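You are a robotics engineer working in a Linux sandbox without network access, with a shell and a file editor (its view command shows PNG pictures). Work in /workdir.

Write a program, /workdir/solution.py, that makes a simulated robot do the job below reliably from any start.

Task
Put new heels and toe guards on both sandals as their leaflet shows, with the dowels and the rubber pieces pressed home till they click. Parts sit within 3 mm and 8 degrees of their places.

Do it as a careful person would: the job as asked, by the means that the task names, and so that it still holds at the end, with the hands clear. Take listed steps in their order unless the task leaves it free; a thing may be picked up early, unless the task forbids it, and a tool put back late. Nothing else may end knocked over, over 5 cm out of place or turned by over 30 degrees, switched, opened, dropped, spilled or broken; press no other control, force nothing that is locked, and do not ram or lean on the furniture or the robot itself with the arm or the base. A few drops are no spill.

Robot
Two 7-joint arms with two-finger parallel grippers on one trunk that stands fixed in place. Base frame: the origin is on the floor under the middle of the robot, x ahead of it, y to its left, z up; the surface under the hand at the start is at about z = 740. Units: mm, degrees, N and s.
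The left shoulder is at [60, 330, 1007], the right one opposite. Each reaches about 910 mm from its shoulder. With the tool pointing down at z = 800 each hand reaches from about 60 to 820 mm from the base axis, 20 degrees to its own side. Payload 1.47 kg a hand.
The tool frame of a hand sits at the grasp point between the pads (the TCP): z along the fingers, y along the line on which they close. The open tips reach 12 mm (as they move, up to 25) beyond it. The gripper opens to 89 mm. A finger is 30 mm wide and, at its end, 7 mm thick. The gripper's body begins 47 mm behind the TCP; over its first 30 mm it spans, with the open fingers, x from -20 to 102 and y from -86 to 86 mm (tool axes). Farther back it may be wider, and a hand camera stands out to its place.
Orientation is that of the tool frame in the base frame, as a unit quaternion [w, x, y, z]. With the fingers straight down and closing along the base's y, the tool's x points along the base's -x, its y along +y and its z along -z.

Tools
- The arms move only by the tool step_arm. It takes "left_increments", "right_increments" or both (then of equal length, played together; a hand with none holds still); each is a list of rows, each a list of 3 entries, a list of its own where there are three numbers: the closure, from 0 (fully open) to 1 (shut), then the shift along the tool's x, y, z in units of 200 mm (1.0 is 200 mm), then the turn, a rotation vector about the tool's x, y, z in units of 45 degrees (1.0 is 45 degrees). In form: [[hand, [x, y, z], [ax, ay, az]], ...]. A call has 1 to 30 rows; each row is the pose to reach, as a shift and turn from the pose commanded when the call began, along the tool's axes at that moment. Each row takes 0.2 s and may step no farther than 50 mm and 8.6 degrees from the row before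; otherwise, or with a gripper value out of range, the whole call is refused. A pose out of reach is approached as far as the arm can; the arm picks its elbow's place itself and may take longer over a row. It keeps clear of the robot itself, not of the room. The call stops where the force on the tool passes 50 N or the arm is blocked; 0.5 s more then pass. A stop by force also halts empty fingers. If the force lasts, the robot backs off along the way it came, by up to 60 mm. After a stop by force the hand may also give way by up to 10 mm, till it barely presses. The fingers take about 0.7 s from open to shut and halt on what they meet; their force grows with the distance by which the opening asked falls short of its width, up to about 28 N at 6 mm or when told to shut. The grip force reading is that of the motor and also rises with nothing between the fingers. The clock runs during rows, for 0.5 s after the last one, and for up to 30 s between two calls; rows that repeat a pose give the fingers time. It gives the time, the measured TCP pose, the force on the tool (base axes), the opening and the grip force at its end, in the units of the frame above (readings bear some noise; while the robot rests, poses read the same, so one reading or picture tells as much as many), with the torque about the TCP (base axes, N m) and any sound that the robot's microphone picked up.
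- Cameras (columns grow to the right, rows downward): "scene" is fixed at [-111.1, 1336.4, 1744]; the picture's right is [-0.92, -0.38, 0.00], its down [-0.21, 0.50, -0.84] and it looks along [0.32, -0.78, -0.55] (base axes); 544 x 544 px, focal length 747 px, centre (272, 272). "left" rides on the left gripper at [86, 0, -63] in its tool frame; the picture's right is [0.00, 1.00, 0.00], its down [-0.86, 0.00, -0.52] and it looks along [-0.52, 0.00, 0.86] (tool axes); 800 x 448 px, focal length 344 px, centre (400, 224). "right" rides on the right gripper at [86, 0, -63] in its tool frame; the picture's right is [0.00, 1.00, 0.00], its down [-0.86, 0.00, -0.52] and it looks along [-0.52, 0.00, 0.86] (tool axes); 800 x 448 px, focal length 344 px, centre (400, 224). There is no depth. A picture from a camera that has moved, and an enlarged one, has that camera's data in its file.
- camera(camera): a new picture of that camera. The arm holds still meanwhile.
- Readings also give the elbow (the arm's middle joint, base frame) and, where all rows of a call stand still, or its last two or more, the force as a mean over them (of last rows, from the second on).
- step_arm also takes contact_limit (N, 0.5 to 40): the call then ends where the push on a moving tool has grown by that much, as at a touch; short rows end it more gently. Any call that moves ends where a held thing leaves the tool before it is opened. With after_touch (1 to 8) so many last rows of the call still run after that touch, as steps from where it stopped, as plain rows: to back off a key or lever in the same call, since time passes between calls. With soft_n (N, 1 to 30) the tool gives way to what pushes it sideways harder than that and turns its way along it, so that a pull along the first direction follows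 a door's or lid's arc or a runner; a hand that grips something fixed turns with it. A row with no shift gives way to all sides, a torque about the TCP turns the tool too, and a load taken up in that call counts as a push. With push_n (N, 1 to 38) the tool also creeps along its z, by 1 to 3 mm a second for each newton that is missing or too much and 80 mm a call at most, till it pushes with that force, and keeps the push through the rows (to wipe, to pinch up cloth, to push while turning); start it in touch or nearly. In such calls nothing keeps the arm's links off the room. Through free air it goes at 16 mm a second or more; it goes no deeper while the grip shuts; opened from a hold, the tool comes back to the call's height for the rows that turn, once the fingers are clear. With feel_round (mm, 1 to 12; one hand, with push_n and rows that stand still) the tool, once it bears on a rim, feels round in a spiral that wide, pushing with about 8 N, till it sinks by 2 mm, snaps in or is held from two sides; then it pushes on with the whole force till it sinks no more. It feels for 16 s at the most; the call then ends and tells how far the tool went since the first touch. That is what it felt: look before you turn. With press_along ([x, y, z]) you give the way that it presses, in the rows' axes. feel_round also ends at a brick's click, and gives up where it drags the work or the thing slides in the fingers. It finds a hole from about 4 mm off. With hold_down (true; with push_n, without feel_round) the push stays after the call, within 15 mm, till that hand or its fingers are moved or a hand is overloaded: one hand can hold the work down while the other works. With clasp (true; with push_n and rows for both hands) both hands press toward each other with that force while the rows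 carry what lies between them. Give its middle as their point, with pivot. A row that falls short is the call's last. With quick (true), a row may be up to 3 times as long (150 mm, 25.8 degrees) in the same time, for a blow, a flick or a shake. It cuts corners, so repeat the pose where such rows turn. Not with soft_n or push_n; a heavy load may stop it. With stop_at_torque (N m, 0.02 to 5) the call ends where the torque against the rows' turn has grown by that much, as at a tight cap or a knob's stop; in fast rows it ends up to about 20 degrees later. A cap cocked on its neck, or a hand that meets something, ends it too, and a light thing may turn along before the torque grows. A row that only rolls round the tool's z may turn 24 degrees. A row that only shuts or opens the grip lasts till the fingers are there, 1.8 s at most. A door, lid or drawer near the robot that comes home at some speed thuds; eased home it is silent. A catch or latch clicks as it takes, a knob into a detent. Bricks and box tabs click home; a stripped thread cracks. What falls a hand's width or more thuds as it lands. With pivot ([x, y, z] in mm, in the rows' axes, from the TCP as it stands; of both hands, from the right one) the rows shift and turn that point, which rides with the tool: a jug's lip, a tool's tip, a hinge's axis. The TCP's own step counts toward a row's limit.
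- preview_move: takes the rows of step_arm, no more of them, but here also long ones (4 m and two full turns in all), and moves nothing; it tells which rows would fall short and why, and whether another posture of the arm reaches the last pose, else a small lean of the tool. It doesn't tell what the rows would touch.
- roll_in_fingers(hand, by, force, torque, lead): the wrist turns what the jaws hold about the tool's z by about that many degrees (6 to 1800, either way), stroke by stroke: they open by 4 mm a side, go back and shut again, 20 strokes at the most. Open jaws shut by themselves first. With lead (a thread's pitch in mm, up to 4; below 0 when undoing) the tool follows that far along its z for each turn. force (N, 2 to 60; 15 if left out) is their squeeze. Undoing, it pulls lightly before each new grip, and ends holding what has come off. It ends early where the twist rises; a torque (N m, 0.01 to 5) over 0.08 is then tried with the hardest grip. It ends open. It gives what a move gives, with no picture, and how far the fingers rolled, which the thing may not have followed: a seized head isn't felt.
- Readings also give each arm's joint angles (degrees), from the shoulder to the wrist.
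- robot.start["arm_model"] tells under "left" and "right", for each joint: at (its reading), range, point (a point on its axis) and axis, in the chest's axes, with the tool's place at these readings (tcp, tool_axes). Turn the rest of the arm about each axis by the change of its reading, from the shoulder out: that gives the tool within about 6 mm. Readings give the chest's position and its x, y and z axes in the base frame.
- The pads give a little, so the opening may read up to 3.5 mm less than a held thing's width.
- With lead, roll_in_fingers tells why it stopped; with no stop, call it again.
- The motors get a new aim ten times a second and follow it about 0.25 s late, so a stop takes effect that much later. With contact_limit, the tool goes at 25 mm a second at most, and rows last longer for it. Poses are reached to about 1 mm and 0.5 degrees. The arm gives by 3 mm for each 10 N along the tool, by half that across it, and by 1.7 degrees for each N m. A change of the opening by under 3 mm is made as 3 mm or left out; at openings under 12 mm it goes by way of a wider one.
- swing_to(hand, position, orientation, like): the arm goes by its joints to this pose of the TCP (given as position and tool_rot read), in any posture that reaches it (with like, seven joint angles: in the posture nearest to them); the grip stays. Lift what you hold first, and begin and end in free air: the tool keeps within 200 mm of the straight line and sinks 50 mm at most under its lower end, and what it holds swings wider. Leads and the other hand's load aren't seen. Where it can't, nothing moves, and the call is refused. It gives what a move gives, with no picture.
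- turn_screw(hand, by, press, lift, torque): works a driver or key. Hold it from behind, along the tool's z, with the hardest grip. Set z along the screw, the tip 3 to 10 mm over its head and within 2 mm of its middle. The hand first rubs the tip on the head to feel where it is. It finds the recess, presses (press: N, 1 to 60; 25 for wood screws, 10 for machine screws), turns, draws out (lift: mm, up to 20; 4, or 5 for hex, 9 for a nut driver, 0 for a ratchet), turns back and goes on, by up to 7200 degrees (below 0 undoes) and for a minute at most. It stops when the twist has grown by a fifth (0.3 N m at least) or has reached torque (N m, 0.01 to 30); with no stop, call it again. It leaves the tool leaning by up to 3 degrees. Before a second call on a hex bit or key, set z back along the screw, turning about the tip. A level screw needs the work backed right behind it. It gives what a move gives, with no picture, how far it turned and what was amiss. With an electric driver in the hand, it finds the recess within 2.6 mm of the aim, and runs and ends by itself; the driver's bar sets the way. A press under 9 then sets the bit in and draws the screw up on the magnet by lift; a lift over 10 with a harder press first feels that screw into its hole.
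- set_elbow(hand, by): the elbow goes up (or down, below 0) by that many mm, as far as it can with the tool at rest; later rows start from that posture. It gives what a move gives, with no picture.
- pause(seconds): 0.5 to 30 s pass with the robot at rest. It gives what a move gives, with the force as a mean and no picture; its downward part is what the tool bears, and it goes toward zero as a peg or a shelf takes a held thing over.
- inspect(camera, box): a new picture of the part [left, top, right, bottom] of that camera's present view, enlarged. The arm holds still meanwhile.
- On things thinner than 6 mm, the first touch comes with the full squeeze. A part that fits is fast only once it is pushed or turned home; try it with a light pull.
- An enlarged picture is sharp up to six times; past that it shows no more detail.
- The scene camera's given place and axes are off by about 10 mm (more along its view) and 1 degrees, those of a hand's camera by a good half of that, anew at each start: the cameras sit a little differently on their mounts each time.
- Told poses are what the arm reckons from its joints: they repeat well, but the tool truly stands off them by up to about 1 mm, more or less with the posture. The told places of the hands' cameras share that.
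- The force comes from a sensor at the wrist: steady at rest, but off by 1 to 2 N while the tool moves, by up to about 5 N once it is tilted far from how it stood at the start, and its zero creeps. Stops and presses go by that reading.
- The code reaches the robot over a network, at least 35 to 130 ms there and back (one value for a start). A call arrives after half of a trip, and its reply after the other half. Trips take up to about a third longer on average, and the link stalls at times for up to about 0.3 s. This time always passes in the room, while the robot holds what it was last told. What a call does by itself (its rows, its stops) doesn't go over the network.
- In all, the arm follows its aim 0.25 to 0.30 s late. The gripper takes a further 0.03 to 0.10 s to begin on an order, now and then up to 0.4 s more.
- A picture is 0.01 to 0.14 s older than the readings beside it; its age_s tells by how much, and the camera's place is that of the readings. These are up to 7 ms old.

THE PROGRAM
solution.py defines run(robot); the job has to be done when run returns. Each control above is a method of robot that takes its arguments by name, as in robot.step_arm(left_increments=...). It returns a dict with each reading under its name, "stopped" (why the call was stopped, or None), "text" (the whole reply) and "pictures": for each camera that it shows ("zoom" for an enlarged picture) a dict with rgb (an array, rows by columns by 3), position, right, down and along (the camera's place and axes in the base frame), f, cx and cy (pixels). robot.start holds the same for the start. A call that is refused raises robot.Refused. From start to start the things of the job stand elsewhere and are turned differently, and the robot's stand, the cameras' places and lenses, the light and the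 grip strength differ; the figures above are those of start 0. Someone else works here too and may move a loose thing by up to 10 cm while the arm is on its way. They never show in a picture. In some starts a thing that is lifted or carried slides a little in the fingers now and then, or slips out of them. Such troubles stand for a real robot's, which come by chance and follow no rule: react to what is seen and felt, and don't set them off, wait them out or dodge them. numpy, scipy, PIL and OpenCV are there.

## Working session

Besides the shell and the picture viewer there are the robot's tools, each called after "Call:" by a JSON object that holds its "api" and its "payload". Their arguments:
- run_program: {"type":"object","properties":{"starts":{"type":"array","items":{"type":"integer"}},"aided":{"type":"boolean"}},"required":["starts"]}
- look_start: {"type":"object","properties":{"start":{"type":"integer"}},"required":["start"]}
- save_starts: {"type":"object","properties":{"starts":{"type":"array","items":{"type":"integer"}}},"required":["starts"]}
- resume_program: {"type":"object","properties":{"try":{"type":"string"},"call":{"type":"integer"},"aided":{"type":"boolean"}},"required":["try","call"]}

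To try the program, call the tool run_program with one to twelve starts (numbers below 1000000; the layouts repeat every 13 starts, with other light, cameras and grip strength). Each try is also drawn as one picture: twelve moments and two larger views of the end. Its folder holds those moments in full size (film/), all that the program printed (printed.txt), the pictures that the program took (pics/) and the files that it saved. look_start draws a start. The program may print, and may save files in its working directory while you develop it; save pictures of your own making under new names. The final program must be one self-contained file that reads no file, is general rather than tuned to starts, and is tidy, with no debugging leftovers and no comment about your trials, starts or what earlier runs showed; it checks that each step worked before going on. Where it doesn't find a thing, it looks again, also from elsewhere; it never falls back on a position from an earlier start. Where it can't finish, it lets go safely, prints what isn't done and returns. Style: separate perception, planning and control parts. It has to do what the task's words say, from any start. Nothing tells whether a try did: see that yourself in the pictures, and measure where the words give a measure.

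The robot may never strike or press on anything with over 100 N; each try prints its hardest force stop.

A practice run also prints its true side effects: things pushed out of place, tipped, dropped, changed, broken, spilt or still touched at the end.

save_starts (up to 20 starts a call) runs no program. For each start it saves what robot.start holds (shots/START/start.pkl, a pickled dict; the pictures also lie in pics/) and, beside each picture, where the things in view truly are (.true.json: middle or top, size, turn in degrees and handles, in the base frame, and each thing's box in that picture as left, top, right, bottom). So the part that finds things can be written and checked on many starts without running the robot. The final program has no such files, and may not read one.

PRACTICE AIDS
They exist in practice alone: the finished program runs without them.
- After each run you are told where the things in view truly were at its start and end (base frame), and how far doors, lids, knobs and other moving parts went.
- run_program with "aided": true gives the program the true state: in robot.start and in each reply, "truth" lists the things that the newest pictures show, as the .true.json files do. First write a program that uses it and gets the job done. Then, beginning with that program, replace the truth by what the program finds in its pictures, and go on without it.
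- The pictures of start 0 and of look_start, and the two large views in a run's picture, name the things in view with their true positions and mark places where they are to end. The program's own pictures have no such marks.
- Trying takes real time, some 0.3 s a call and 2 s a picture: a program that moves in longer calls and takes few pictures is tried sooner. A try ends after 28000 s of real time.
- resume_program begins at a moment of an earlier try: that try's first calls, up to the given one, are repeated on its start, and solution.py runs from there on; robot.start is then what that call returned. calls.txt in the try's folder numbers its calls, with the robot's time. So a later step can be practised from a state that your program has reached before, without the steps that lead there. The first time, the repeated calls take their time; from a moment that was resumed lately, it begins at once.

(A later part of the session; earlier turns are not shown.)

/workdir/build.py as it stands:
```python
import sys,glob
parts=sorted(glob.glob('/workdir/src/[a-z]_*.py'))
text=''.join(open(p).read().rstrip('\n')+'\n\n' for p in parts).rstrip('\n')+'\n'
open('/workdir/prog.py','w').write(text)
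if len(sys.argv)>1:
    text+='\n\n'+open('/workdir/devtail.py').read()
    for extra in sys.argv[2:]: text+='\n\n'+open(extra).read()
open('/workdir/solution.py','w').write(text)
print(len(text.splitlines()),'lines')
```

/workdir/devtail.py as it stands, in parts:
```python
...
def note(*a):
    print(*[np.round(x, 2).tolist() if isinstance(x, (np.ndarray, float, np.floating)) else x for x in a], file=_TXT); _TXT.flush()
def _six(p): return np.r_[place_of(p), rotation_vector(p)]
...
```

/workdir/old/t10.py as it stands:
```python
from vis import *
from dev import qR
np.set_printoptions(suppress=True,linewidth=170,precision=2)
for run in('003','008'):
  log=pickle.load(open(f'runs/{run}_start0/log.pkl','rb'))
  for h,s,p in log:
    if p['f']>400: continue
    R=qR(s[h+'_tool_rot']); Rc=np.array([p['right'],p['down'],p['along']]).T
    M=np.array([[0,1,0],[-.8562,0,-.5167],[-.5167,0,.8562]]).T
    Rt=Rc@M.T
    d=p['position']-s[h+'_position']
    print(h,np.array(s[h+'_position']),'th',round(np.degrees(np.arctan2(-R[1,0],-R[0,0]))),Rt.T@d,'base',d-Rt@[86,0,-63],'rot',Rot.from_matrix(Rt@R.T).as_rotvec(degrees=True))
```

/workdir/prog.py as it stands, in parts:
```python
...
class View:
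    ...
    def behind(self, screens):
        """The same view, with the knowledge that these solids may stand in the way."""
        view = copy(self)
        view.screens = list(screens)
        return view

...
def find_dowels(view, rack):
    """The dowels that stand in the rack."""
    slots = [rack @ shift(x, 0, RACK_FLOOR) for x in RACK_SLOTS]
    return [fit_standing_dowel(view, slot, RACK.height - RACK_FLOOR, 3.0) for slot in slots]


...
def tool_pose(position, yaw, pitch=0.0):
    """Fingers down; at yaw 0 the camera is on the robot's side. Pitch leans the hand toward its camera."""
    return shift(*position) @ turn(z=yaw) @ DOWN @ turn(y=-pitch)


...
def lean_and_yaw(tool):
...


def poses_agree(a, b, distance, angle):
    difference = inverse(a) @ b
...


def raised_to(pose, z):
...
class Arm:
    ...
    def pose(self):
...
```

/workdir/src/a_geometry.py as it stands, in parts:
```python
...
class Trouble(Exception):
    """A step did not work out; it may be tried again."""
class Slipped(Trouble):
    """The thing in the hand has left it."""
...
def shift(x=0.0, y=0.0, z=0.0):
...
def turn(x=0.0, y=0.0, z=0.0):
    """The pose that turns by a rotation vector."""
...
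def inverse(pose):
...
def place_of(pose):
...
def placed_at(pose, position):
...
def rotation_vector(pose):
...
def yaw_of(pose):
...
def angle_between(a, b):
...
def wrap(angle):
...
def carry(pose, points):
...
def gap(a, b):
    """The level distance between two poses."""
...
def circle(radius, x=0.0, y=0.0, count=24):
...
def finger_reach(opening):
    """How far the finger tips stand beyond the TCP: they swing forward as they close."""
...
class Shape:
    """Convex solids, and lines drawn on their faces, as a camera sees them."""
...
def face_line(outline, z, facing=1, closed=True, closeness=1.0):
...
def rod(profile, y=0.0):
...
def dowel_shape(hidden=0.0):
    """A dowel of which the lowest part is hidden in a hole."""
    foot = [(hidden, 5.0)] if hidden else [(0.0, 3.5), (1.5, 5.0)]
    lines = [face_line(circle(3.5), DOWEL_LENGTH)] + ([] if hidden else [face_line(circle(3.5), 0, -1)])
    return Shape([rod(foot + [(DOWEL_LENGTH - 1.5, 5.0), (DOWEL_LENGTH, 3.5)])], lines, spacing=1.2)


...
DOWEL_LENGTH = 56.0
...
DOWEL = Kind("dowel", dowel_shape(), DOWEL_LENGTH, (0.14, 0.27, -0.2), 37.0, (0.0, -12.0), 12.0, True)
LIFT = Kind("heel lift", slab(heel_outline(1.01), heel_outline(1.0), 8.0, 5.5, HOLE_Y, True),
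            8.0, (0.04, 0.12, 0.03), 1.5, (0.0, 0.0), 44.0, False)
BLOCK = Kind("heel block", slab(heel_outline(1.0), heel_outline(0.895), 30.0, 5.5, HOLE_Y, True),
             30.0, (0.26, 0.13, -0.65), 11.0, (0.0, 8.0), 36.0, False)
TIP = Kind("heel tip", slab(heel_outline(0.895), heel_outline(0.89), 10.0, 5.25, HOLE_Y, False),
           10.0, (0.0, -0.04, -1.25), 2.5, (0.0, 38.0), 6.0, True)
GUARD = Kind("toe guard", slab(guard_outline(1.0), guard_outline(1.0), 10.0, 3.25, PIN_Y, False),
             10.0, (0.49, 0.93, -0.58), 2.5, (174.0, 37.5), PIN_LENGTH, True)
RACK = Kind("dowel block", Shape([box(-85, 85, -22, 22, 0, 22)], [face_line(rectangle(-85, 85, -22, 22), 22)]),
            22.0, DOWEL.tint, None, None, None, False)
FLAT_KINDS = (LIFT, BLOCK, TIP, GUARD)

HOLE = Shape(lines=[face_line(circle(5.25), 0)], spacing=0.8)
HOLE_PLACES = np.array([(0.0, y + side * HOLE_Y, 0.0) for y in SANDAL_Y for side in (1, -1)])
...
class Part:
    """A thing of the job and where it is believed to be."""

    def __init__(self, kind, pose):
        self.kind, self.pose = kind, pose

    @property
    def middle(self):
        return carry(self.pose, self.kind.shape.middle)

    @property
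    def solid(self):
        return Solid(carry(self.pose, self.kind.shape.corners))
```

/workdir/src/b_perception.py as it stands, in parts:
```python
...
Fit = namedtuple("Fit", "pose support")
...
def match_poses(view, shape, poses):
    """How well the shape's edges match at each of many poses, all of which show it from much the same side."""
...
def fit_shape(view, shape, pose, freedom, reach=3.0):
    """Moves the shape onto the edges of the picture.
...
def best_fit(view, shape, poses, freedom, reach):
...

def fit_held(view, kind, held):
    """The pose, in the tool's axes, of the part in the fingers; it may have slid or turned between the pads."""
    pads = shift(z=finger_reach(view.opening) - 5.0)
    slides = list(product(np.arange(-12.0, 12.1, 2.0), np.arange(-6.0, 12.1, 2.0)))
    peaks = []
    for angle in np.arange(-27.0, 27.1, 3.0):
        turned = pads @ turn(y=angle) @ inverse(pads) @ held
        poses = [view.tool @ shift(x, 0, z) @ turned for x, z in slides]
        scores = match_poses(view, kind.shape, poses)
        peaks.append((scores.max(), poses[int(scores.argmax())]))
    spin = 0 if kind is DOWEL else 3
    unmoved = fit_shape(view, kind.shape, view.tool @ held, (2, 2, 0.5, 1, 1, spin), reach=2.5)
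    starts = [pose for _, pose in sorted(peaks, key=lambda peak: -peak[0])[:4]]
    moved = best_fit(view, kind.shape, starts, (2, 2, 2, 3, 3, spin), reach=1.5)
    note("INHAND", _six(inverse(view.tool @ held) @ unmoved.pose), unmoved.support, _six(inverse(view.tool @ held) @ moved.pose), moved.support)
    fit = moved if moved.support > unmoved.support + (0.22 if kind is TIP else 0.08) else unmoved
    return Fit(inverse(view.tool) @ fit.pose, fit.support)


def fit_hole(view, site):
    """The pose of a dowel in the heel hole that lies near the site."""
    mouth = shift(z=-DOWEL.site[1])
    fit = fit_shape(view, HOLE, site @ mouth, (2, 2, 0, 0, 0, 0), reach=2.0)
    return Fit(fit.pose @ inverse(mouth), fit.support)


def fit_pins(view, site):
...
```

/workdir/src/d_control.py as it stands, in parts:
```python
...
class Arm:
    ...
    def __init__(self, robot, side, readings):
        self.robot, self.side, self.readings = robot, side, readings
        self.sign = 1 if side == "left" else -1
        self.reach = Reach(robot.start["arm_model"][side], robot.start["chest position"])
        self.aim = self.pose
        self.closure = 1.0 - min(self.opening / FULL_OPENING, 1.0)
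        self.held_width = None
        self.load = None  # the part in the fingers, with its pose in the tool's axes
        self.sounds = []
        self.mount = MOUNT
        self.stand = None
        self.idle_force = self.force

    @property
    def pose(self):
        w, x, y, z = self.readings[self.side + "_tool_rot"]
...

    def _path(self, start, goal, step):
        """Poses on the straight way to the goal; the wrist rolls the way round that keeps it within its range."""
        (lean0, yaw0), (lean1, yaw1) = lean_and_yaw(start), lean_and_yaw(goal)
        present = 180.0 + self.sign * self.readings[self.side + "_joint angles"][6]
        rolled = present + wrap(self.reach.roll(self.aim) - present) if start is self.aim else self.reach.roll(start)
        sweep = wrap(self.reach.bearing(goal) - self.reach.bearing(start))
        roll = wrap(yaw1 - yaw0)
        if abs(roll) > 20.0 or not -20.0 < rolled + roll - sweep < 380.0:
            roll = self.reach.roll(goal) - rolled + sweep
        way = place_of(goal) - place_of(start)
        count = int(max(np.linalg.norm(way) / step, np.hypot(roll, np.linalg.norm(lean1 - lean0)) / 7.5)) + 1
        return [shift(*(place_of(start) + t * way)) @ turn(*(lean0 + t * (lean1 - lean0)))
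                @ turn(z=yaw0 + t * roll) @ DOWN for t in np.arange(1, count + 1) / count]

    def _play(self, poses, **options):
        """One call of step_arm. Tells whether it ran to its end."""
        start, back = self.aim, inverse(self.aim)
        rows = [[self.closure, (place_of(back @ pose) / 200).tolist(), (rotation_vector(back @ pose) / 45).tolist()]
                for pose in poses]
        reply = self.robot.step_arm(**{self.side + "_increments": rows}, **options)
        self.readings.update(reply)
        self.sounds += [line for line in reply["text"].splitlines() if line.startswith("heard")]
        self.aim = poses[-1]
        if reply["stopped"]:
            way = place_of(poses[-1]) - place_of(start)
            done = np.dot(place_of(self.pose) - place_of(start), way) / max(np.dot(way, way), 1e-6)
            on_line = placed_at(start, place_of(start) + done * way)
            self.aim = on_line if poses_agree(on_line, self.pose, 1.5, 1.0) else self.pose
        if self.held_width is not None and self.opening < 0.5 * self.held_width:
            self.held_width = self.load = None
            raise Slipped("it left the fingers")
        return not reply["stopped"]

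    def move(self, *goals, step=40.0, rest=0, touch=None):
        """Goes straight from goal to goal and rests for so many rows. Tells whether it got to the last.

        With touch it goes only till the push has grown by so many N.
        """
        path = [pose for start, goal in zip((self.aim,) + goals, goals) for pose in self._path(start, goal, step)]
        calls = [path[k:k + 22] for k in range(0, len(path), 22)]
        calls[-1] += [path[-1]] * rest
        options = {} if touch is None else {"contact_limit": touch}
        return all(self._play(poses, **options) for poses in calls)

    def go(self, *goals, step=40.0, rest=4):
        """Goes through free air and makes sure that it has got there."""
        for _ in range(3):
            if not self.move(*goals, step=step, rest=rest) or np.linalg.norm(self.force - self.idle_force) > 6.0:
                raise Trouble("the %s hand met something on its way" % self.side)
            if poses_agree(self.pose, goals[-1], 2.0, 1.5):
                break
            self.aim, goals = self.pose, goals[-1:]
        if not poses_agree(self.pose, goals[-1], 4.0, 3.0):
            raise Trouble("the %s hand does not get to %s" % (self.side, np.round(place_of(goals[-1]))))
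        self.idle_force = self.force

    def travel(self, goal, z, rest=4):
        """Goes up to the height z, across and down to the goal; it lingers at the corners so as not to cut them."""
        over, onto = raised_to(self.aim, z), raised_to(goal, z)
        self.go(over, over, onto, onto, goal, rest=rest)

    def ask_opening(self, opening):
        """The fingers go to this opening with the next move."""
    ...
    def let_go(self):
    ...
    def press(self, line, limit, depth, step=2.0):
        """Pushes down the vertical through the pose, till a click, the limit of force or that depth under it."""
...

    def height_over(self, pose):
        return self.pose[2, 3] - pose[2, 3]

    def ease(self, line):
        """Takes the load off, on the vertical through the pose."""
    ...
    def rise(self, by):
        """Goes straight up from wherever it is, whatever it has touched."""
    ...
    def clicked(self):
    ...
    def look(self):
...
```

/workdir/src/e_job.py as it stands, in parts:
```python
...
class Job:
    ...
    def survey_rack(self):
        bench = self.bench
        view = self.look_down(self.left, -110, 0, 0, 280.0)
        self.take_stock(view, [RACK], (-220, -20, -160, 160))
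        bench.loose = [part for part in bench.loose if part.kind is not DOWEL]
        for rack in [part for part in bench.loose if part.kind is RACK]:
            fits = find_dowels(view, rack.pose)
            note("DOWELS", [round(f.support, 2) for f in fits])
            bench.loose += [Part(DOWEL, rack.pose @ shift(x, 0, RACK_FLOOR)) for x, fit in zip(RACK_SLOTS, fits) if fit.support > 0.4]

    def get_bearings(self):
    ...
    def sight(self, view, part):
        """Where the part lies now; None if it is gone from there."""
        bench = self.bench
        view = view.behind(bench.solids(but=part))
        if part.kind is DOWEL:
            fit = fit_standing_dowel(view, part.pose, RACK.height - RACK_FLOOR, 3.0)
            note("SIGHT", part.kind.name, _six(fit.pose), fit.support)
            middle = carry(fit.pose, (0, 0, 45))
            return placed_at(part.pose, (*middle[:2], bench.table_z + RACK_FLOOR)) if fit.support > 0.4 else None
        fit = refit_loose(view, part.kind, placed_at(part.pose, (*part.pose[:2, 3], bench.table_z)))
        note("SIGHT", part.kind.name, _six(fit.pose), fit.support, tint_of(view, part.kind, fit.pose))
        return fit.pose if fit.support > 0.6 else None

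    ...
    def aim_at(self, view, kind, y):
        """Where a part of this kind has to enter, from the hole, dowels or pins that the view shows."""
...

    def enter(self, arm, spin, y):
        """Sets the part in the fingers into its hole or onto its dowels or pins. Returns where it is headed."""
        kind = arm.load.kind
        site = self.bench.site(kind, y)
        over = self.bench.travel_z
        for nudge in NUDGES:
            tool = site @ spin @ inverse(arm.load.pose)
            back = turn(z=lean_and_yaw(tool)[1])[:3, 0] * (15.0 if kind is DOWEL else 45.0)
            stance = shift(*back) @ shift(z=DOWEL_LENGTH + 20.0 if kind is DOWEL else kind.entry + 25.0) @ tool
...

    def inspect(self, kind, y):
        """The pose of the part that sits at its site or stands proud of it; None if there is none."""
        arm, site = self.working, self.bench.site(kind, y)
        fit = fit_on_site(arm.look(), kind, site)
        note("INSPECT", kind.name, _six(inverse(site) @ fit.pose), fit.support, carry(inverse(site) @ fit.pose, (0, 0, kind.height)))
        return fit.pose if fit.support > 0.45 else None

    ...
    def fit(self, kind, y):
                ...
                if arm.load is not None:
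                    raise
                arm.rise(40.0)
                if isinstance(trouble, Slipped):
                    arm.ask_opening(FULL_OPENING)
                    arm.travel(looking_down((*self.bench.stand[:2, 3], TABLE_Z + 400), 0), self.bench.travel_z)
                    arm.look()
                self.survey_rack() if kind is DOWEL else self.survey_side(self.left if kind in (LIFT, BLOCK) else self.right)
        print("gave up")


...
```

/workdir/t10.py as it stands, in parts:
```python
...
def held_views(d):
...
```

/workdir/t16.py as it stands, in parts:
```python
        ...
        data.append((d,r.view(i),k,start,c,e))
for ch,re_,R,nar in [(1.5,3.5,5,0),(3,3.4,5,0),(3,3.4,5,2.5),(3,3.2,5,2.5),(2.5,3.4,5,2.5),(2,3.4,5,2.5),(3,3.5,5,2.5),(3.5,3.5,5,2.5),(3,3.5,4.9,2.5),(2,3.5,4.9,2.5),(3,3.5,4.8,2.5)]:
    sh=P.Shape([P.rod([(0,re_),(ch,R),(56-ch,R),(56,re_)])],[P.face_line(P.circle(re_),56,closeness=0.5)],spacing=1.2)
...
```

```bash
cd /workdir; cp -r src old/src_015; python3 - <<'EOF'
import re
p='src/a_geometry.py'; s=open(p).read()
s=s.replace('''    foot = [(hidden, 5.0)] if hidden else [(0.0, 3.5), (1.5, 5.0)]
    lines = [face_line(circle(3.5), DOWEL_LENGTH)] + ([] if hidden else [face_line(circle(3.5), 0, -1)])
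    return Shape([rod(foot + [(DOWEL_LENGTH - 1.5, 5.0), (DOWEL_LENGTH, 3.5)])], lines, spacing=1.2)''','''    foot = [(hidden, 5.0)] if hidden else [(0.0, 3.3), (2.5, 5.0)]
    lines = [face_line(circle(3.3), DOWEL_LENGTH, closeness=0.5)]
    lines += [] if hidden else [face_line(circle(3.3), 0, -1, closeness=0.5)]
    return Shape([rod(foot + [(DOWEL_LENGTH - 2.5, 5.0), (DOWEL_LENGTH, 3.3)])], lines, spacing=1.2)''')
s=s.replace('''FLAT_KINDS = (LIFT, BLOCK, TIP, GUARD)
''','''FLAT_KINDS = (LIFT, BLOCK, TIP, GUARD)
RUBBER_KINDS = (TIP, GUARD)
''')
open(p,'w').write(s)
p='src/b_perception.py'; s=open(p).read()
a=s.index('def fit_held('); b=s.index('def fit_hole(')
s=s[:a]+'''def fit_held(view, kind, held):
    """The pose, in the tool's axes, of the part in the fingers; it may have slid or turned between the pads."""
    width = np.ptp(carry(held, kind.shape.corners)[:, 1])
    squash = min(view.opening / width, 1.0) if kind in RUBBER_KINDS else 1.0
    hand = view.tool @ np.diag([1.0, squash, 1.0, 1.0])
    if kind is DOWEL:  # the pads hide its sides
        view = copy(view)
        view.opening -= 2.5
    pads = shift(z=finger_reach(view.opening) - 5.0)
    slides = np.array(list(product(np.arange(-12.0, 12.1, 1.5), np.arange(-16.5, 16.6, 1.5))))
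    peaks = []
    for angle in np.arange(-27.0, 27.1, 3.0):
        turned = pads @ turn(y=angle) @ inverse(pads) @ held
        poses = [hand @ shift(x, 0, z) @ turned for x, z in slides]
        scores = match_poses(view, kind.shape, poses) - 0.004 * np.abs(slides[:, 0]) - 0.002 * abs(angle)
        peaks.append((scores.max(), poses[int(scores.argmax())]))
    spin = 0 if kind is DOWEL else 3
    unmoved = fit_shape(view, kind.shape, hand @ held, (1.5, 1.5, 0.5, 1, 1, spin), reach=2.5)
    starts = [pose for _, pose in sorted(peaks, key=lambda peak: -peak[0])[:5]]
    moved = best_fit(view, kind.shape, starts, (2, 2, 2, 3, 3, spin), reach=1.5)
    note("INHAND", _six(inverse(hand @ held) @ unmoved.pose), unmoved.support, _six(inverse(hand @ held) @ moved.pose), moved.support)
    fit = moved if moved.support > unmoved.support + 0.08 else unmoved
    return Fit(inverse(hand) @ fit.pose, fit.support)


'''+s[b:]
open(p,'w').write(s)
EOF
python3 build.py; cat > t17.py <<'EOF'
from t10 import *
from collections import defaultdict
import time
last=[None]
P.note=lambda *a: last.__setitem__(0,a); P._six=six
rng=np.random.default_rng(1)
R=defaultdict(list); t0=time.time(); n=0
for d in ['014_start0']+[f'015_start{s}' for s in range(1,7)]:
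    seen=set()
    for r,i,k,start in held_views(d):
        if i-1 in seen: seen.add(i); continue
        seen.add(i)
        c=P.carry(start,k.shape.middle); T=[t for t in r.log['views'][i]['truth'] if t['name']==k.name]
        t=min(T,key=lambda t:np.linalg.norm(t['centre']-c)); e=t['centre']-c
        v=r.view(i); held=P.inverse(v.tool)@start
        if np.linalg.norm(e)>2.2:
            f=P.fit_held(v,k,held); print('real',d,k.name,e.round(1),'fit',P.carry(v.tool@f.pose,k.shape.middle)-c,round(last[0][2],2),round(last[0][4],2)); continue
        for mode in ('none','z2','z6','any'):
            dz={'none':0,'z2':-2.,'z6':-6.,'any':rng.uniform(-8,8)}[mode]; dx=rng.uniform(-5,5) if mode=='any' else 0; da=rng.uniform(-10,10) if mode=='any' else 0
            pads=P.shift(z=20)
            f=P.fit_held(v,k,P.shift(dx,0,dz)@pads@P.turn(y=da)@P.inverse(pads)@held); n+=1
            err=P.place_of(f.pose)-P.place_of(held); ang=P.angle_between(f.pose[:3,2],held[:3,2])
            R[k.name,mode].append(np.r_[err,ang,last[0][4]-last[0][2],f.support])
for k,a in R.items(): a=np.array(a); print(k,len(a),'mean',a[:,:4].mean(0),'max',np.abs(a[:,:4]).max(0),'gain',np.percentile(a[:,4],[0,50,100]),'minsup',a[:,5].min().round(2))
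print((time.time()-t0)/n)
EOF
python3 t17.py
```

```text
1410 lines
real 014_start0 dowel [1.  0.5 2.3] fit [0.34 0.95 0.77] 0.81 0.86
real 015_start2 heel tip [-1.1 -1.4  3.4] fit [-0.65 -2.18  1.87] 0.87 0.88
real 015_start4 heel block [-0.9 -0.2 -2.3] fit [-0.44 -0.02 -1.86] 0.85 0.86
real 015_start5 heel block [-1.4 -0.7 -2.8] fit [-0.77 -1.03 -3.25] 0.49 0.89
real 015_start6 heel lift [-6.5  0.4 13.4] fit [-5.07  0.09 11.66] 0.37 0.67
real 015_start6 heel block [-0.9 -1.1 -4.7] fit [-1.01 -0.49 -5.46] 0.34 0.89
('dowel', 'none') 22 mean [ 0.79 -0.19 -0.08  0.7 ] max [1.37 0.89 0.35 1.06] gain [-0.    0.01  0.05] minsup 0.83
('dowel', 'z2') 22 mean [ 1.43 -0.2  -1.07  0.54] max [2.17 0.89 1.92 1.43] gain [-0.    0.05  0.35] minsup 0.81
('dowel', 'z6') 22 mean [ 0.79 -0.19 -0.02  0.84] max [2.05 0.89 1.73 1.46] gain [0.29 0.45 0.6 ] minsup 0.84
('dowel', 'any') 22 mean [ 0.6  -0.19  0.28  1.04] max [1.98 0.89 2.31 2.15] gain [0.   0.29 0.61] minsup 0.82
('heel lift', 'none') 13 mean [ 0.13  0.05 -0.02  0.19] max [0.84 0.93 0.26 0.35] gain [-0.  0.  0.] minsup 0.8
('heel lift', 'z2') 13 mean [ 0.34  0.06 -0.22  0.28] max [1.05 0.95 0.51 0.67] gain [0.   0.01 0.2 ] minsup 0.8
('heel lift', 'z6') 13 mean [ 0.13  0.05 -0.02  0.2 ] max [0.86 0.93 0.29 0.35] gain [0.35 0.51 0.6 ] minsup 0.8
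('heel lift', 'any') 13 mean [ 0.15  0.05 -0.04  0.2 ] max [1.07 0.93 0.34 0.35] gain [0.   0.36 0.63] minsup 0.8
('heel block', 'none') 11 mean [ 0.07 -0.33 -0.09  0.18] max [0.34 1.15 0.52 0.43] gain [-0.  0.  0.] minsup 0.88
('heel block', 'z2') 11 mean [ 0.17 -0.33 -0.16  0.19] max [0.45 1.14 0.57 0.44] gain [0.   0.   0.01] minsup 0.87
('heel block', 'z6') 11 mean [ 0.08 -0.33 -0.09  0.18] max [0.35 1.15 0.55 0.43] gain [0.42 0.52 0.57] minsup 0.88
('heel block', 'any') 11 mean [ 0.07 -0.33 -0.08  0.18] max [0.36 1.15 0.55 0.43] gain [0.   0.52 0.59] minsup 0.88
('heel tip', 'none') 11 mean [-0.11  0.02 -0.16  0.34] max [0.75 1.32 0.44 0.58] gain [-0.  0.  0.] minsup 0.72
('heel tip', 'z2') 11 mean [ 0.18  0.01 -0.45  0.44] max [0.85 1.25 0.9  0.62] gain [-0.03  0.01  0.14] minsup 0.62
('heel tip', 'z6') 11 mean [-0.07  0.02 -0.2   0.38] max [0.8  1.32 0.57 0.62] gain [0.32 0.47 0.56] minsup 0.72
('heel tip', 'any') 11 mean [ 0.21 -0.04 -0.47  0.5 ] max [2.34 1.16 2.22 1.66] gain [0.   0.37 0.55] minsup 0.58
('toe guard', 'none') 8 mean [ 0.09 -0.18 -0.5   0.67] max [0.58 1.11 1.13 1.57] gain [0.   0.01 0.03] minsup 0.84
('toe guard', 'z2') 8 mean [ 0.68 -0.2  -1.12  1.36] max [1.14 1.15 1.65 2.29] gain [0.   0.01 0.02] minsup 0.83
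('toe guard', 'z6') 8 mean [ 0.52 -0.2  -0.95  1.29] max [1.05 1.14 1.63 2.28] gain [0.34 0.44 0.59] minsup 0.85
('toe guard', 'any') 8 mean [ 0.47 -0.19 -0.9   1.17] max [0.95 1.13 1.54 1.87] gain [0.01 0.35 0.54] minsup 0.85
1.8109681468743544
```

```bash
cd /workdir; python3 - <<'EOF'
s=open('t16.py').read()
s=s[:s.index('for ch,re_')]+'''for ch,cf,re_,rf in [(2.5,2.5,3.3,3.3),(2.5,1.5,3.3,3.3),(2.5,1.5,3.4,3.4),(2,2,3.3,3.3),(1.7,1.7,3.3,3.3),(1.5,1.5,3.3,3.3),(2.5,1,3.3,4),(2.5,1,3.4,4),(2.5,1.5,3.35,3.5)]:
    sh=P.Shape([P.rod([(0,rf),(cf,5),(56-ch,5),(56,re_)])],[P.face_line(P.circle(re_),56,closeness=0.5)],spacing=1.2)
    a=[]
    for d,v,k,start,c,e in data:
        v=copy.copy(v); v.opening-=2.5
        f=P.fit_shape(v,sh,start,(3,3,3,2,2,0),reach=2.5); f=P.fit_shape(v,sh,f.pose,(3,3,3,2,2,0),reach=1.5)
        Rt=v.tool[:3,:3].T
        a.append(np.r_[Rt@e,Rt@(f.pose[:3,3]-start[:3,3]),f.support,(Rt@(f.pose[:3,2]-start[:3,2]))[0]*57])
    a=np.array(a); print(ch,cf,re_,rf,'foot',np.median(a[:,3:6],0),'sd',a[:,3:6].std(0),'sup',a[:,6].mean().round(3),'tilt',a[:,7].mean().round(2),a[:,7].std().round(2))
'''
open('t16.py','w').write(s)
EOF
python3 t16.py
```

```text
2.5 2.5 3.3 3.3 foot [ 0.91 -0.2   0.03] sd [0.65 0.29 0.7 ] sup 0.897 tilt -0.66 0.37
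2.5 1.5 3.3 3.3 foot [ 0.04 -0.19  0.35] sd [0.67 0.3  0.73] sup 0.891 tilt -0.09 0.38
2.5 1.5 3.4 3.4 foot [-0.49 -0.17  1.29] sd [0.68 0.3  0.73] sup 0.89 tilt -0.79 0.39
2 2 3.3 3.3 foot [ 0.37 -0.2   0.39] sd [0.65 0.29 0.68] sup 0.887 tilt -0.51 0.35
1.7 1.7 3.3 3.3 foot [-0.03 -0.19  0.69] sd [0.68 0.3  0.73] sup 0.876 tilt -0.45 0.37
1.5 1.5 3.3 3.3 foot [-0.23 -0.18  0.77] sd [0.72 0.3  0.78] sup 0.867 tilt -0.38 0.38
2.5 1 3.3 4 foot [-0.36 -0.18  0.43] sd [0.71 0.3  0.75] sup 0.886 tilt 0.16 0.36
2.5 1 3.4 4 foot [-0.97 -0.16  1.42] sd [0.72 0.31 0.75] sup 0.888 tilt -0.52 0.38
2.5 1.5 3.35 3.5 foot [-0.2  -0.18  0.78] sd [0.67 0.3  0.7 ] sup 0.887 tilt -0.43 0.35
```

```bash
cd /workdir; python3 - <<'EOF'
p='src/a_geometry.py'; s=open(p).read()
s=s.replace("[(0.0, 3.3), (2.5, 5.0)]","[(0.0, 3.3), (1.5, 5.0)]")
open(p,'w').write(s)
p='src/d_control.py'; s=open(p).read()
s=s.replace('''    def _path(self, start, goal, step):''','''    @property
    def joints(self):
        return self.readings[self.side + "_joint angles"]

    def _path(self, start, goal, step):''')
s=s.replace('self.readings[self.side + "_joint angles"][6]','self.joints[6]')
a=s.index('    def _play('); b=s.index('    def move(')
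s=s[:a]+'''    def _heed(self, reply):
        """Takes in a reply of the robot. Tells whether the call ran to its end."""
        self.readings.update(reply)
        self.sounds += [line for line in reply["text"].splitlines() if line.startswith("heard")]
        if self.held_width and (self.opening < 0.5 * self.held_width or "left the tool" in (reply["stopped"] or "")):
            self.held_width = self.load = None
            self.aim = self.pose
            raise Slipped("it left the fingers")
        return not reply["stopped"]

    def _play(self, poses, **options):
        """One call of step_arm. Tells whether it ran to its end."""
        start, back = self.aim, inverse(self.aim)
        rows = [[self.closure, (place_of(back @ pose) / 200).tolist(), (rotation_vector(back @ pose) / 45).tolist()]
                for pose in poses]
        self.aim = poses[-1]
        if self._heed(self.robot.step_arm(**{self.side + "_increments": rows}, **options)):
            return True
        way = place_of(poses[-1]) - place_of(start)
        done = np.dot(place_of(self.pose) - place_of(start), way) / max(np.dot(way, way), 1e-6)
        on_line = placed_at(start, place_of(start) + done * way)
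        self.aim = on_line if poses_agree(on_line, self.pose, 1.5, 1.0) else self.pose
        return False

    def raise_elbow(self):
        """Undoes the twist that the upper arm gathers on its ways, before a joint runs into its limit."""
        for _ in range(3):
            if abs(self.joints[2]) > 25.0:
                self._heed(self.robot.set_elbow(hand=self.side, by=300))
                note("ELBOW", self.joints, _six(inverse(self.aim) @ self.pose))

'''+s[b:]
s=s.replace('''                break
            self.aim, goals = self.pose, goals[-1:]
''','''                break
            note("SHORT", _six(inverse(goals[-1]) @ self.pose), self.joints)
            self.raise_elbow()
            self.aim, goals = self.pose, goals[-1:]
''')
s=s.replace('''        self.idle_force = self.force

    def travel''','''        self.idle_force = self.force
        note("AT", _six(inverse(goals[-1]) @ self.pose), rest, self.joints)

    def travel''')
s=s.replace('''        self.go(over, over, onto, onto, goal, rest=rest)
''','''        self.go(over, over, onto, onto, goal, rest=rest)
        self.raise_elbow()
''')
s=s.replace('''    def height_over(self, pose):''','''    def feel_round(self, width):
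        """Rubs round in a spiral, pushing down lightly, till the thing in the fingers sinks in."""
        self._play([self.aim], push_n=8.0, feel_round=width, press_along=(-self.aim[2, :3]).tolist())
        self.aim = self.pose

    def height_over(self, pose):''')
open(p,'w').write(s)

p='src/e_job.py'; s=open(p).read()
a=s.index('    def enter('); b=s.index('    def inspect(')
s=s[:a]+'''    def line_up(self, arm, spin, y):
        """Looks at the part in the fingers and at its place. Returns the tool's pose with the part at home."""
        kind = arm.load.kind
        site = self.bench.site(kind, y)
        tool = site @ spin @ inverse(arm.load.pose)
        back = turn(z=lean_and_yaw(tool)[1])[:3, 0] * (15.0 if kind is DOWEL else 45.0)
        stance = shift(*back) @ shift(z=DOWEL_LENGTH + 20.0 if kind is DOWEL else kind.entry + 25.0) @ tool
        arm.travel(stance, min(self.bench.travel_z, stance[2, 3] + (60.0 if gap(arm.aim, tool) > 20.0 else 0.0)))
        view = arm.look()
        grip = fit_held(view, kind, arm.load.pose)
        target = self.aim_at(view.behind([Part(kind, view.tool @ grip.pose).solid]), kind, y)
        note("HELD", _six(inverse(arm.load.pose) @ grip.pose), grip.support, "TARGET", _six(inverse(site) @ target.pose), target.support)
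        arm.load.pose = grip.pose
        return (target.pose if target.support > 0.5 else site) @ spin @ inverse(grip.pose)

    def enter(self, arm, tool):
        """Lowers the part into its hole or onto its dowels or pins. Tells whether it went in."""
        kind = arm.load.kind
        inside = max(kind.entry - 8.0, 0.0)
        arm.go(raised_to(tool, arm.aim[2, 3]), shift(z=kind.entry + 12.0) @ tool, step=15.0, rest=2)
        arm.sounds.clear()
        note("GOAL", _six(tool), "entry z", tool[2, 3] + kind.entry)
        arm.move(shift(z=inside) @ tool, step=3.0, touch=3.0)
        touched = arm.height_over(tool)
        arm.press(tool, 7.0, -inside - 1.0, step=1.5)
        for _ in range(2):
            height = arm.height_over(tool)
            if height < inside + (1.5 if kind is DOWEL else 3.0) or (kind is DOWEL and height < touched - 2.2):
                return True
            note("BLOCKED", height, arm.force - arm.idle_force)
            if _: break
            arm.ease(tool)
            arm.feel_round(5.0)
            note("FELT", _six(inverse(tool) @ arm.pose), arm.force - arm.idle_force)
            tool[:2, 3] = arm.pose[:2, 3]
        return False

    def set_on(self, arm, spin, y):
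        """Puts the part in the fingers in its place and lets go. Tells whether it clicked."""
        kind = arm.load.kind
        for attempt in range(4):
            tool = self.line_up(arm, spin, y)
            tool = spoil(tool, attempt)
            if self.enter(arm, tool):
                break
            arm.ease(tool)
            arm.rise(15.0)
        else:
            raise Trouble("the %s does not go on" % kind.name)
        if not kind.clicks:
            arm.move(shift(z=-2.0) @ tool, step=3.0, touch=4.0)
        arm.press(tool, 26.0 if kind.clicks else 8.0, 2.5)
        note("END", arm.clicked, arm.height_over(tool), arm.push)
        arm.ease(tool)
        arm.let_go()
        arm.rise(55.0)
        return arm.clicked

'''+s[b:]
s=s.replace('''        print("gave up")
''','''        raise Trouble("gave up")
''')
s=s.replace('''        for rack in [part for part in bench.loose if part.kind is RACK]:
            fits = find_dowels(view, rack.pose)
''','''        for rack in [part for part in bench.loose if part.kind is RACK]:
            yaw = 270.0 + wrap(2 * yaw_of(rack.pose)) / 2 if abs(wrap(2 * yaw_of(rack.pose))) < 60 else 270.0 + yaw_of(rack.pose) % 180.0
            self.left.travel(tool_pose(rack.middle + (0, 0, 130), yaw, 10.0), bench.travel_z)
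            fits = find_dowels(self.left.look(), rack.pose)
''')
s=s.replace("if fit.support > 0.4]","if fit.support > 0.5]").replace("if fit.support > 0.4 else None\n        fit = refit","if fit.support > 0.5 else None\n        fit = refit")
open(p,'w').write(s)
EOF
cat > ex/feel.py <<'EOF'
_rng = np.random.default_rng(3)
def spoil(tool, attempt):
    if attempt: return tool
    a = _rng.uniform(0, 6.28); e = 3.2 * np.array([np.cos(a), np.sin(a)])
    note("SPOIL", e)
    return shift(*e) @ tool
EOF
python3 build.py dev ex/feel.py; python3 - <<'EOF'
import json,glob
for i in range(13):
    f=glob.glob(f'/workdir/shots/{i}/pics/*scene*.true.json')[0]; T=json.load(open(f))
    T=T if isinstance(T,list) else T.get('things',T)
    print(i,[(t['centre'][:2],t['yaw']) for t in T if t['name']=='dowel block'])
EOF
```

```text
1538 lines
0 [([267.0, 19.0], -107.0)]
1 [([362.0, -7.0], -104.0)]
2 [([341.0, 22.0], -88.0)]
3 [([316.0, 10.0], -91.0)]
4 [([299.0, 29.0], -86.0)]
5 [([235.0, -5.0], -94.0)]
6 [([296.0, -87.0], -78.0)]
7 [([336.0, 42.0], -92.0)]
8 []
9 [([276.0, -2.0], -89.0)]
10 [([425.0, -60.0], -90.0)]
11 [([291.0, 2.0], -89.0)]
12 [([287.0, -14.0], -92.0)]
```

```bash
cd /workdir; python3 - <<'EOF'
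p='src/e_job.py'; s=open(p).read()
a=s.index("            yaw = 270.0 + wrap(2"); b=s.index("            fits = find_dowels(self.left.look()")
s=s[:a]+"            self.left.travel(tool_pose(rack.middle + (0, 0, 130), 0.0, 10.0), bench.travel_z)\n"+s[b:]
open(p,'w').write(s)
EOF
python3 build.py dev ex/feel.py
```

```text
1537 lines
```

Call:
{"api": "run_program", "payload": {"starts": [0,1,5], "aided": true}}

```text
start 0: the program ran to its end; ended at 231 s after 118 calls; force stops 0; side effects: sd dowel1 is still touched; sd dowel2 is still touched; picture: runs/017_start0/film.png
truly, at the start (base frame, mm): heel lift middle [288.0, 224.0, 744.0], turned -175.0 degrees; heel block middle [456.0, 162.0, 755.0], turned 76.0 degrees; heel lift middle [375.0, 205.0, 744.0], turned -89.0 degrees; heel block middle [554.0, 141.0, 755.0], turned -158.0 degrees; dowel middle [287.0, 84.0, 773.0], turned -107.0 degrees; dowel middle [274.0, 41.0, 773.0], turned -107.0 degrees; heel tip middle [467.0, -194.0, 745.0], turned 81.0 degrees; toe guard middle [254.0, -150.0, 745.0], turned -116.0 degrees; dowel middle [261.0, -3.0, 773.0], turned -107.0 degrees; dowel middle [248.0, -46.0, 773.0], turned -107.0 degrees; heel tip middle [565.0, -199.0, 745.0], turned 15.0 degrees; toe guard middle [377.0, -165.0, 745.0], turned -108.0 degrees; sandal leaflet middle [730.0, -22.0, 873.0], turned -91.0 degrees; dowel block middle [267.0, 19.0, 751.0], turned -107.0 degrees; phone middle [410.0, 350.0, 779.0], turned -90.0 degrees; foam cover middle [480.0, 315.0, 766.0], turned -90.0 degrees
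truly, at the end (base frame, mm): heel lift middle [288.0, 224.0, 744.0], turned -175.0 degrees; heel block middle [456.0, 162.0, 755.0], turned 76.0 degrees; heel lift middle [375.0, 205.0, 744.0], turned -89.0 degrees; heel block middle [554.0, 141.0, 755.0], turned -158.0 degrees; dowel middle [287.0, 84.0, 773.0], turned -107.0 degrees; dowel middle [383.0, 33.0, 862.0], turned -90.0 degrees; heel tip middle [467.0, -194.0, 745.0], turned 81.0 degrees; toe guard middle [254.0, -150.0, 745.0], turned -116.0 degrees; dowel middle [377.0, 45.0, 843.0], turned -73.0 degrees; dowel middle [380.0, 62.0, 831.0], turned -83.0 degrees; heel tip middle [565.0, -199.0, 745.0], turned 15.0 degrees; toe guard middle [377.0, -165.0, 745.0], turned -108.0 degrees; dowel block middle [267.0, 19.0, 751.0], turned -107.0 degrees; foam cover middle [480.0, 315.0, 766.0], turned -90.0 degrees; phone middle [410.0, 350.0, 779.0], turned -90.0 degrees; upper pole middle [550.0, 305.0, 781.0], turned -90.0 degrees
dowel 49.0 the dowel is not in its place
dowel 49.0 the left hand met something on its way
Traceback (most recent call last):
  File "solution.py", line 1497, in run
    (globals().get("experiment") or _run)(_Rec(robot))
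    ~~~~~~~~~~~~~~~~~~~~~~~~~~~~~~~~~~~~~^^^^^^^^^^^^^
  File "solution.py", line 1449, in run
    job.fit(kind, y)
    ~~~~~~~^^^^^^^^^
  File "solution.py", line 1420, in fit
    clicked = self.set_on(plan.arm, placed_at(inverse(site) @ plan.target, (0, 0, 0)), y)
  File "solution.py", line 1372, in set_on
    if self.enter(arm, tool):
       ~~~~~~~~~~^^^^^^^^^^^
  File "solution.py", line 1348, in enter
    arm.go(raised_to(tool, arm.aim[2, 3]), shift(z=kind.entry + 12.0) @ tool, step=15.0, rest=2)
    ~~~~~~^^^^^^^^^^^^^^^^^^^^^^^^^^^^^^^^^^^^^^^^^^^^^^^^^^^^^^^^^^^^^^^^^^^^^^^^^^^^^^^^^^^^^^
  File "solution.py", line 1065, in go
    raise Trouble("the %s hand met something on its way" % self.side)
<run_path>.Trouble: the left hand met something on its way
calls 118 real 291

start 1: the program ran to its end; ended at 830 s after 446 calls; force stops 0; side effects: sd toe0 is still touched; picture: runs/017_start1/film.png
truly, at the start (base frame, mm): heel lift middle [409.0, 157.0, 744.0], turned -111.0 degrees; heel block middle [502.0, 147.0, 755.0], turned -82.0 degrees; heel lift middle [414.0, 245.0, 744.0], turned 16.0 degrees; heel block middle [649.0, 150.0, 755.0], turned 63.0 degrees; dowel middle [379.0, 59.0, 773.0], turned -104.0 degrees; dowel middle [368.0, 15.0, 773.0], turned -104.0 degrees; heel tip middle [541.0, -199.0, 745.0], turned -105.0 degrees; toe guard middle [427.0, -142.0, 745.0], turned -93.0 degrees; dowel middle [357.0, -28.0, 773.0], turned -104.0 degrees; dowel middle [346.0, -72.0, 773.0], turned -104.0 degrees; heel tip middle [662.0, -207.0, 745.0], turned 156.0 degrees; toe guard middle [462.0, -232.0, 745.0], turned 86.0 degrees; dowel block middle [362.0, -7.0, 751.0], turned -104.0 degrees; battery pack middle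 [400.0, 350.0, 751.0], turned -90.0 degrees; phone middle [510.0, 350.0, 779.0], turned -90.0 degrees; foam cover middle [580.0, 315.0, 766.0], turned -90.0 degrees
truly, at the end (base frame, mm): heel lift middle [478.0, 50.0, 819.0], turned -90.0 degrees; heel block middle [480.0, 51.0, 838.0], turned -90.0 degrees; heel lift middle [478.0, -71.0, 819.0], turned -87.0 degrees; heel block middle [475.0, -72.0, 838.0], turned -75.0 degrees; dowel middle [473.0, 2.0, 755.0], turned 1.0 degrees; toe guard middle [658.0, 50.0, 875.0], turned -90.0 degrees; heel tip middle [479.0, -70.0, 859.0], turned -90.0 degrees; toe guard middle [462.0, -232.0, 745.0], turned 86.0 degrees; sandal leaflet middle [824.0, 25.0, 873.0], turned -87.0 degrees; upper pole middle [650.0, 305.0, 781.0], turned -90.0 degrees; dowel block middle [362.0, -7.0, 751.0], turned -104.0 degrees; ring light parts board middle [580.0, 350.0, 752.0], turned -90.0 degrees; phone middle [510.0, 350.0, 779.0], turned -90.0 degrees; lower pole middle [650.0, 395.0, 789.0], turned -90.0 degrees; battery pack middle [400.0, 350.0, 751.0], turned -90.0 degrees
toe guard 60.0 the toe guard does not go on
Traceback (most recent call last):
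  File "solution.py", line 1497, in run
    (globals().get("experiment") or _run)(_Rec(robot))
    ~~~~~~~~~~~~~~~~~~~~~~~~~~~~~~~~~~~~~^^^^^^^^^^^^^
  File "solution.py", line 1449, in run
    job.fit(kind, y)
    ~~~~~~~^^^^^^^^^
  File "solution.py", line 1420, in fit
    clicked = self.set_on(plan.arm, placed_at(inverse(site) @ plan.target, (0, 0, 0)), y)
  File "solution.py", line 1377, in set_on
    raise Trouble("the %s does not go on" % kind.name)
<run_path>.Trouble: the toe guard does not go on
calls 446 real 1345

start 5: the program ran to its end; ended at 377 s after 216 calls; force stops 0; side effects: none; picture: runs/017_start5/film.png
truly, at the start (base frame, mm): heel lift middle [274.0, 200.0, 744.0], turned 146.0 degrees; heel block middle [434.0, 188.0, 755.0], turned -91.0 degrees; heel lift middle [359.0, 160.0, 744.0], turned -89.0 degrees; heel block middle [573.0, 168.0, 755.0], turned -13.0 degrees; dowel middle [240.0, 63.0, 773.0], turned -94.0 degrees; dowel middle [237.0, 18.0, 773.0], turned -94.0 degrees; heel tip middle [403.0, -169.0, 745.0], turned -63.0 degrees; toe guard middle [251.0, -148.0, 745.0], turned 101.0 degrees; dowel middle [234.0, -27.0, 773.0], turned -94.0 degrees; dowel middle [231.0, -72.0, 773.0], turned -94.0 degrees; heel tip middle [566.0, -180.0, 745.0], turned -26.0 degrees; toe guard middle [323.0, -146.0, 745.0], turned -2.0 degrees; phone middle [410.0, 350.0, 779.0], turned -90.0 degrees; dowel block middle [235.0, -5.0, 751.0], turned -94.0 degrees; foam cover middle [480.0, 315.0, 766.0], turned -90.0 degrees; battery pack middle [300.0, 350.0, 751.0], turned -90.0 degrees
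truly, at the end (base frame, mm): heel lift middle [274.0, 200.0, 744.0], turned 146.0 degrees; heel block middle [434.0, 188.0, 755.0], turned -91.0 degrees; heel lift middle [359.0, 160.0, 744.0], turned -89.0 degrees; heel block middle [573.0, 168.0, 755.0], turned -13.0 degrees; dowel middle [380.0, -58.0, 831.0], turned -85.0 degrees; dowel middle [379.0, 47.0, 840.0], turned -73.0 degrees; heel tip middle [403.0, -169.0, 745.0], turned -63.0 degrees; toe guard middle [251.0, -148.0, 745.0], turned 101.0 degrees; dowel middle [377.0, -28.0, 755.0], turned 179.0 degrees; dowel middle [380.0, 63.0, 831.0], turned -79.0 degrees; heel tip middle [566.0, -180.0, 745.0], turned -26.0 degrees; toe guard middle [323.0, -146.0, 745.0], turned -2.0 degrees; dowel block middle [235.0, -4.0, 751.0], turned -93.0 degrees; battery pack middle [300.0, 350.0, 751.0], turned -90.0 degrees; phone middle [410.0, 350.0, 779.0], turned -90.0 degrees; foam cover middle [480.0, 315.0, 766.0], turned -90.0 degrees
dowel 49.0 the dowel is not in its place
dowel -71.0 no dowel is to be had
dowel -71.0 no dowel is to be had
dowel -71.0 no dowel is to be had
dowel -71.0 no dowel is to be had
Traceback (most recent call last):
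  File "solution.py", line 1497, in run
    (globals().get("experiment") or _run)(_Rec(robot))
    ~~~~~~~~~~~~~~~~~~~~~~~~~~~~~~~~~~~~~^^^^^^^^^^^^^
  File "solution.py", line 1449, in run
    job.fit(kind, y)
    ~~~~~~~^^^^^^^^^
  File "solution.py", line 1441, in fit
    raise Trouble("gave up")
<run_path>.Trouble: gave up
calls 216 real 472
```

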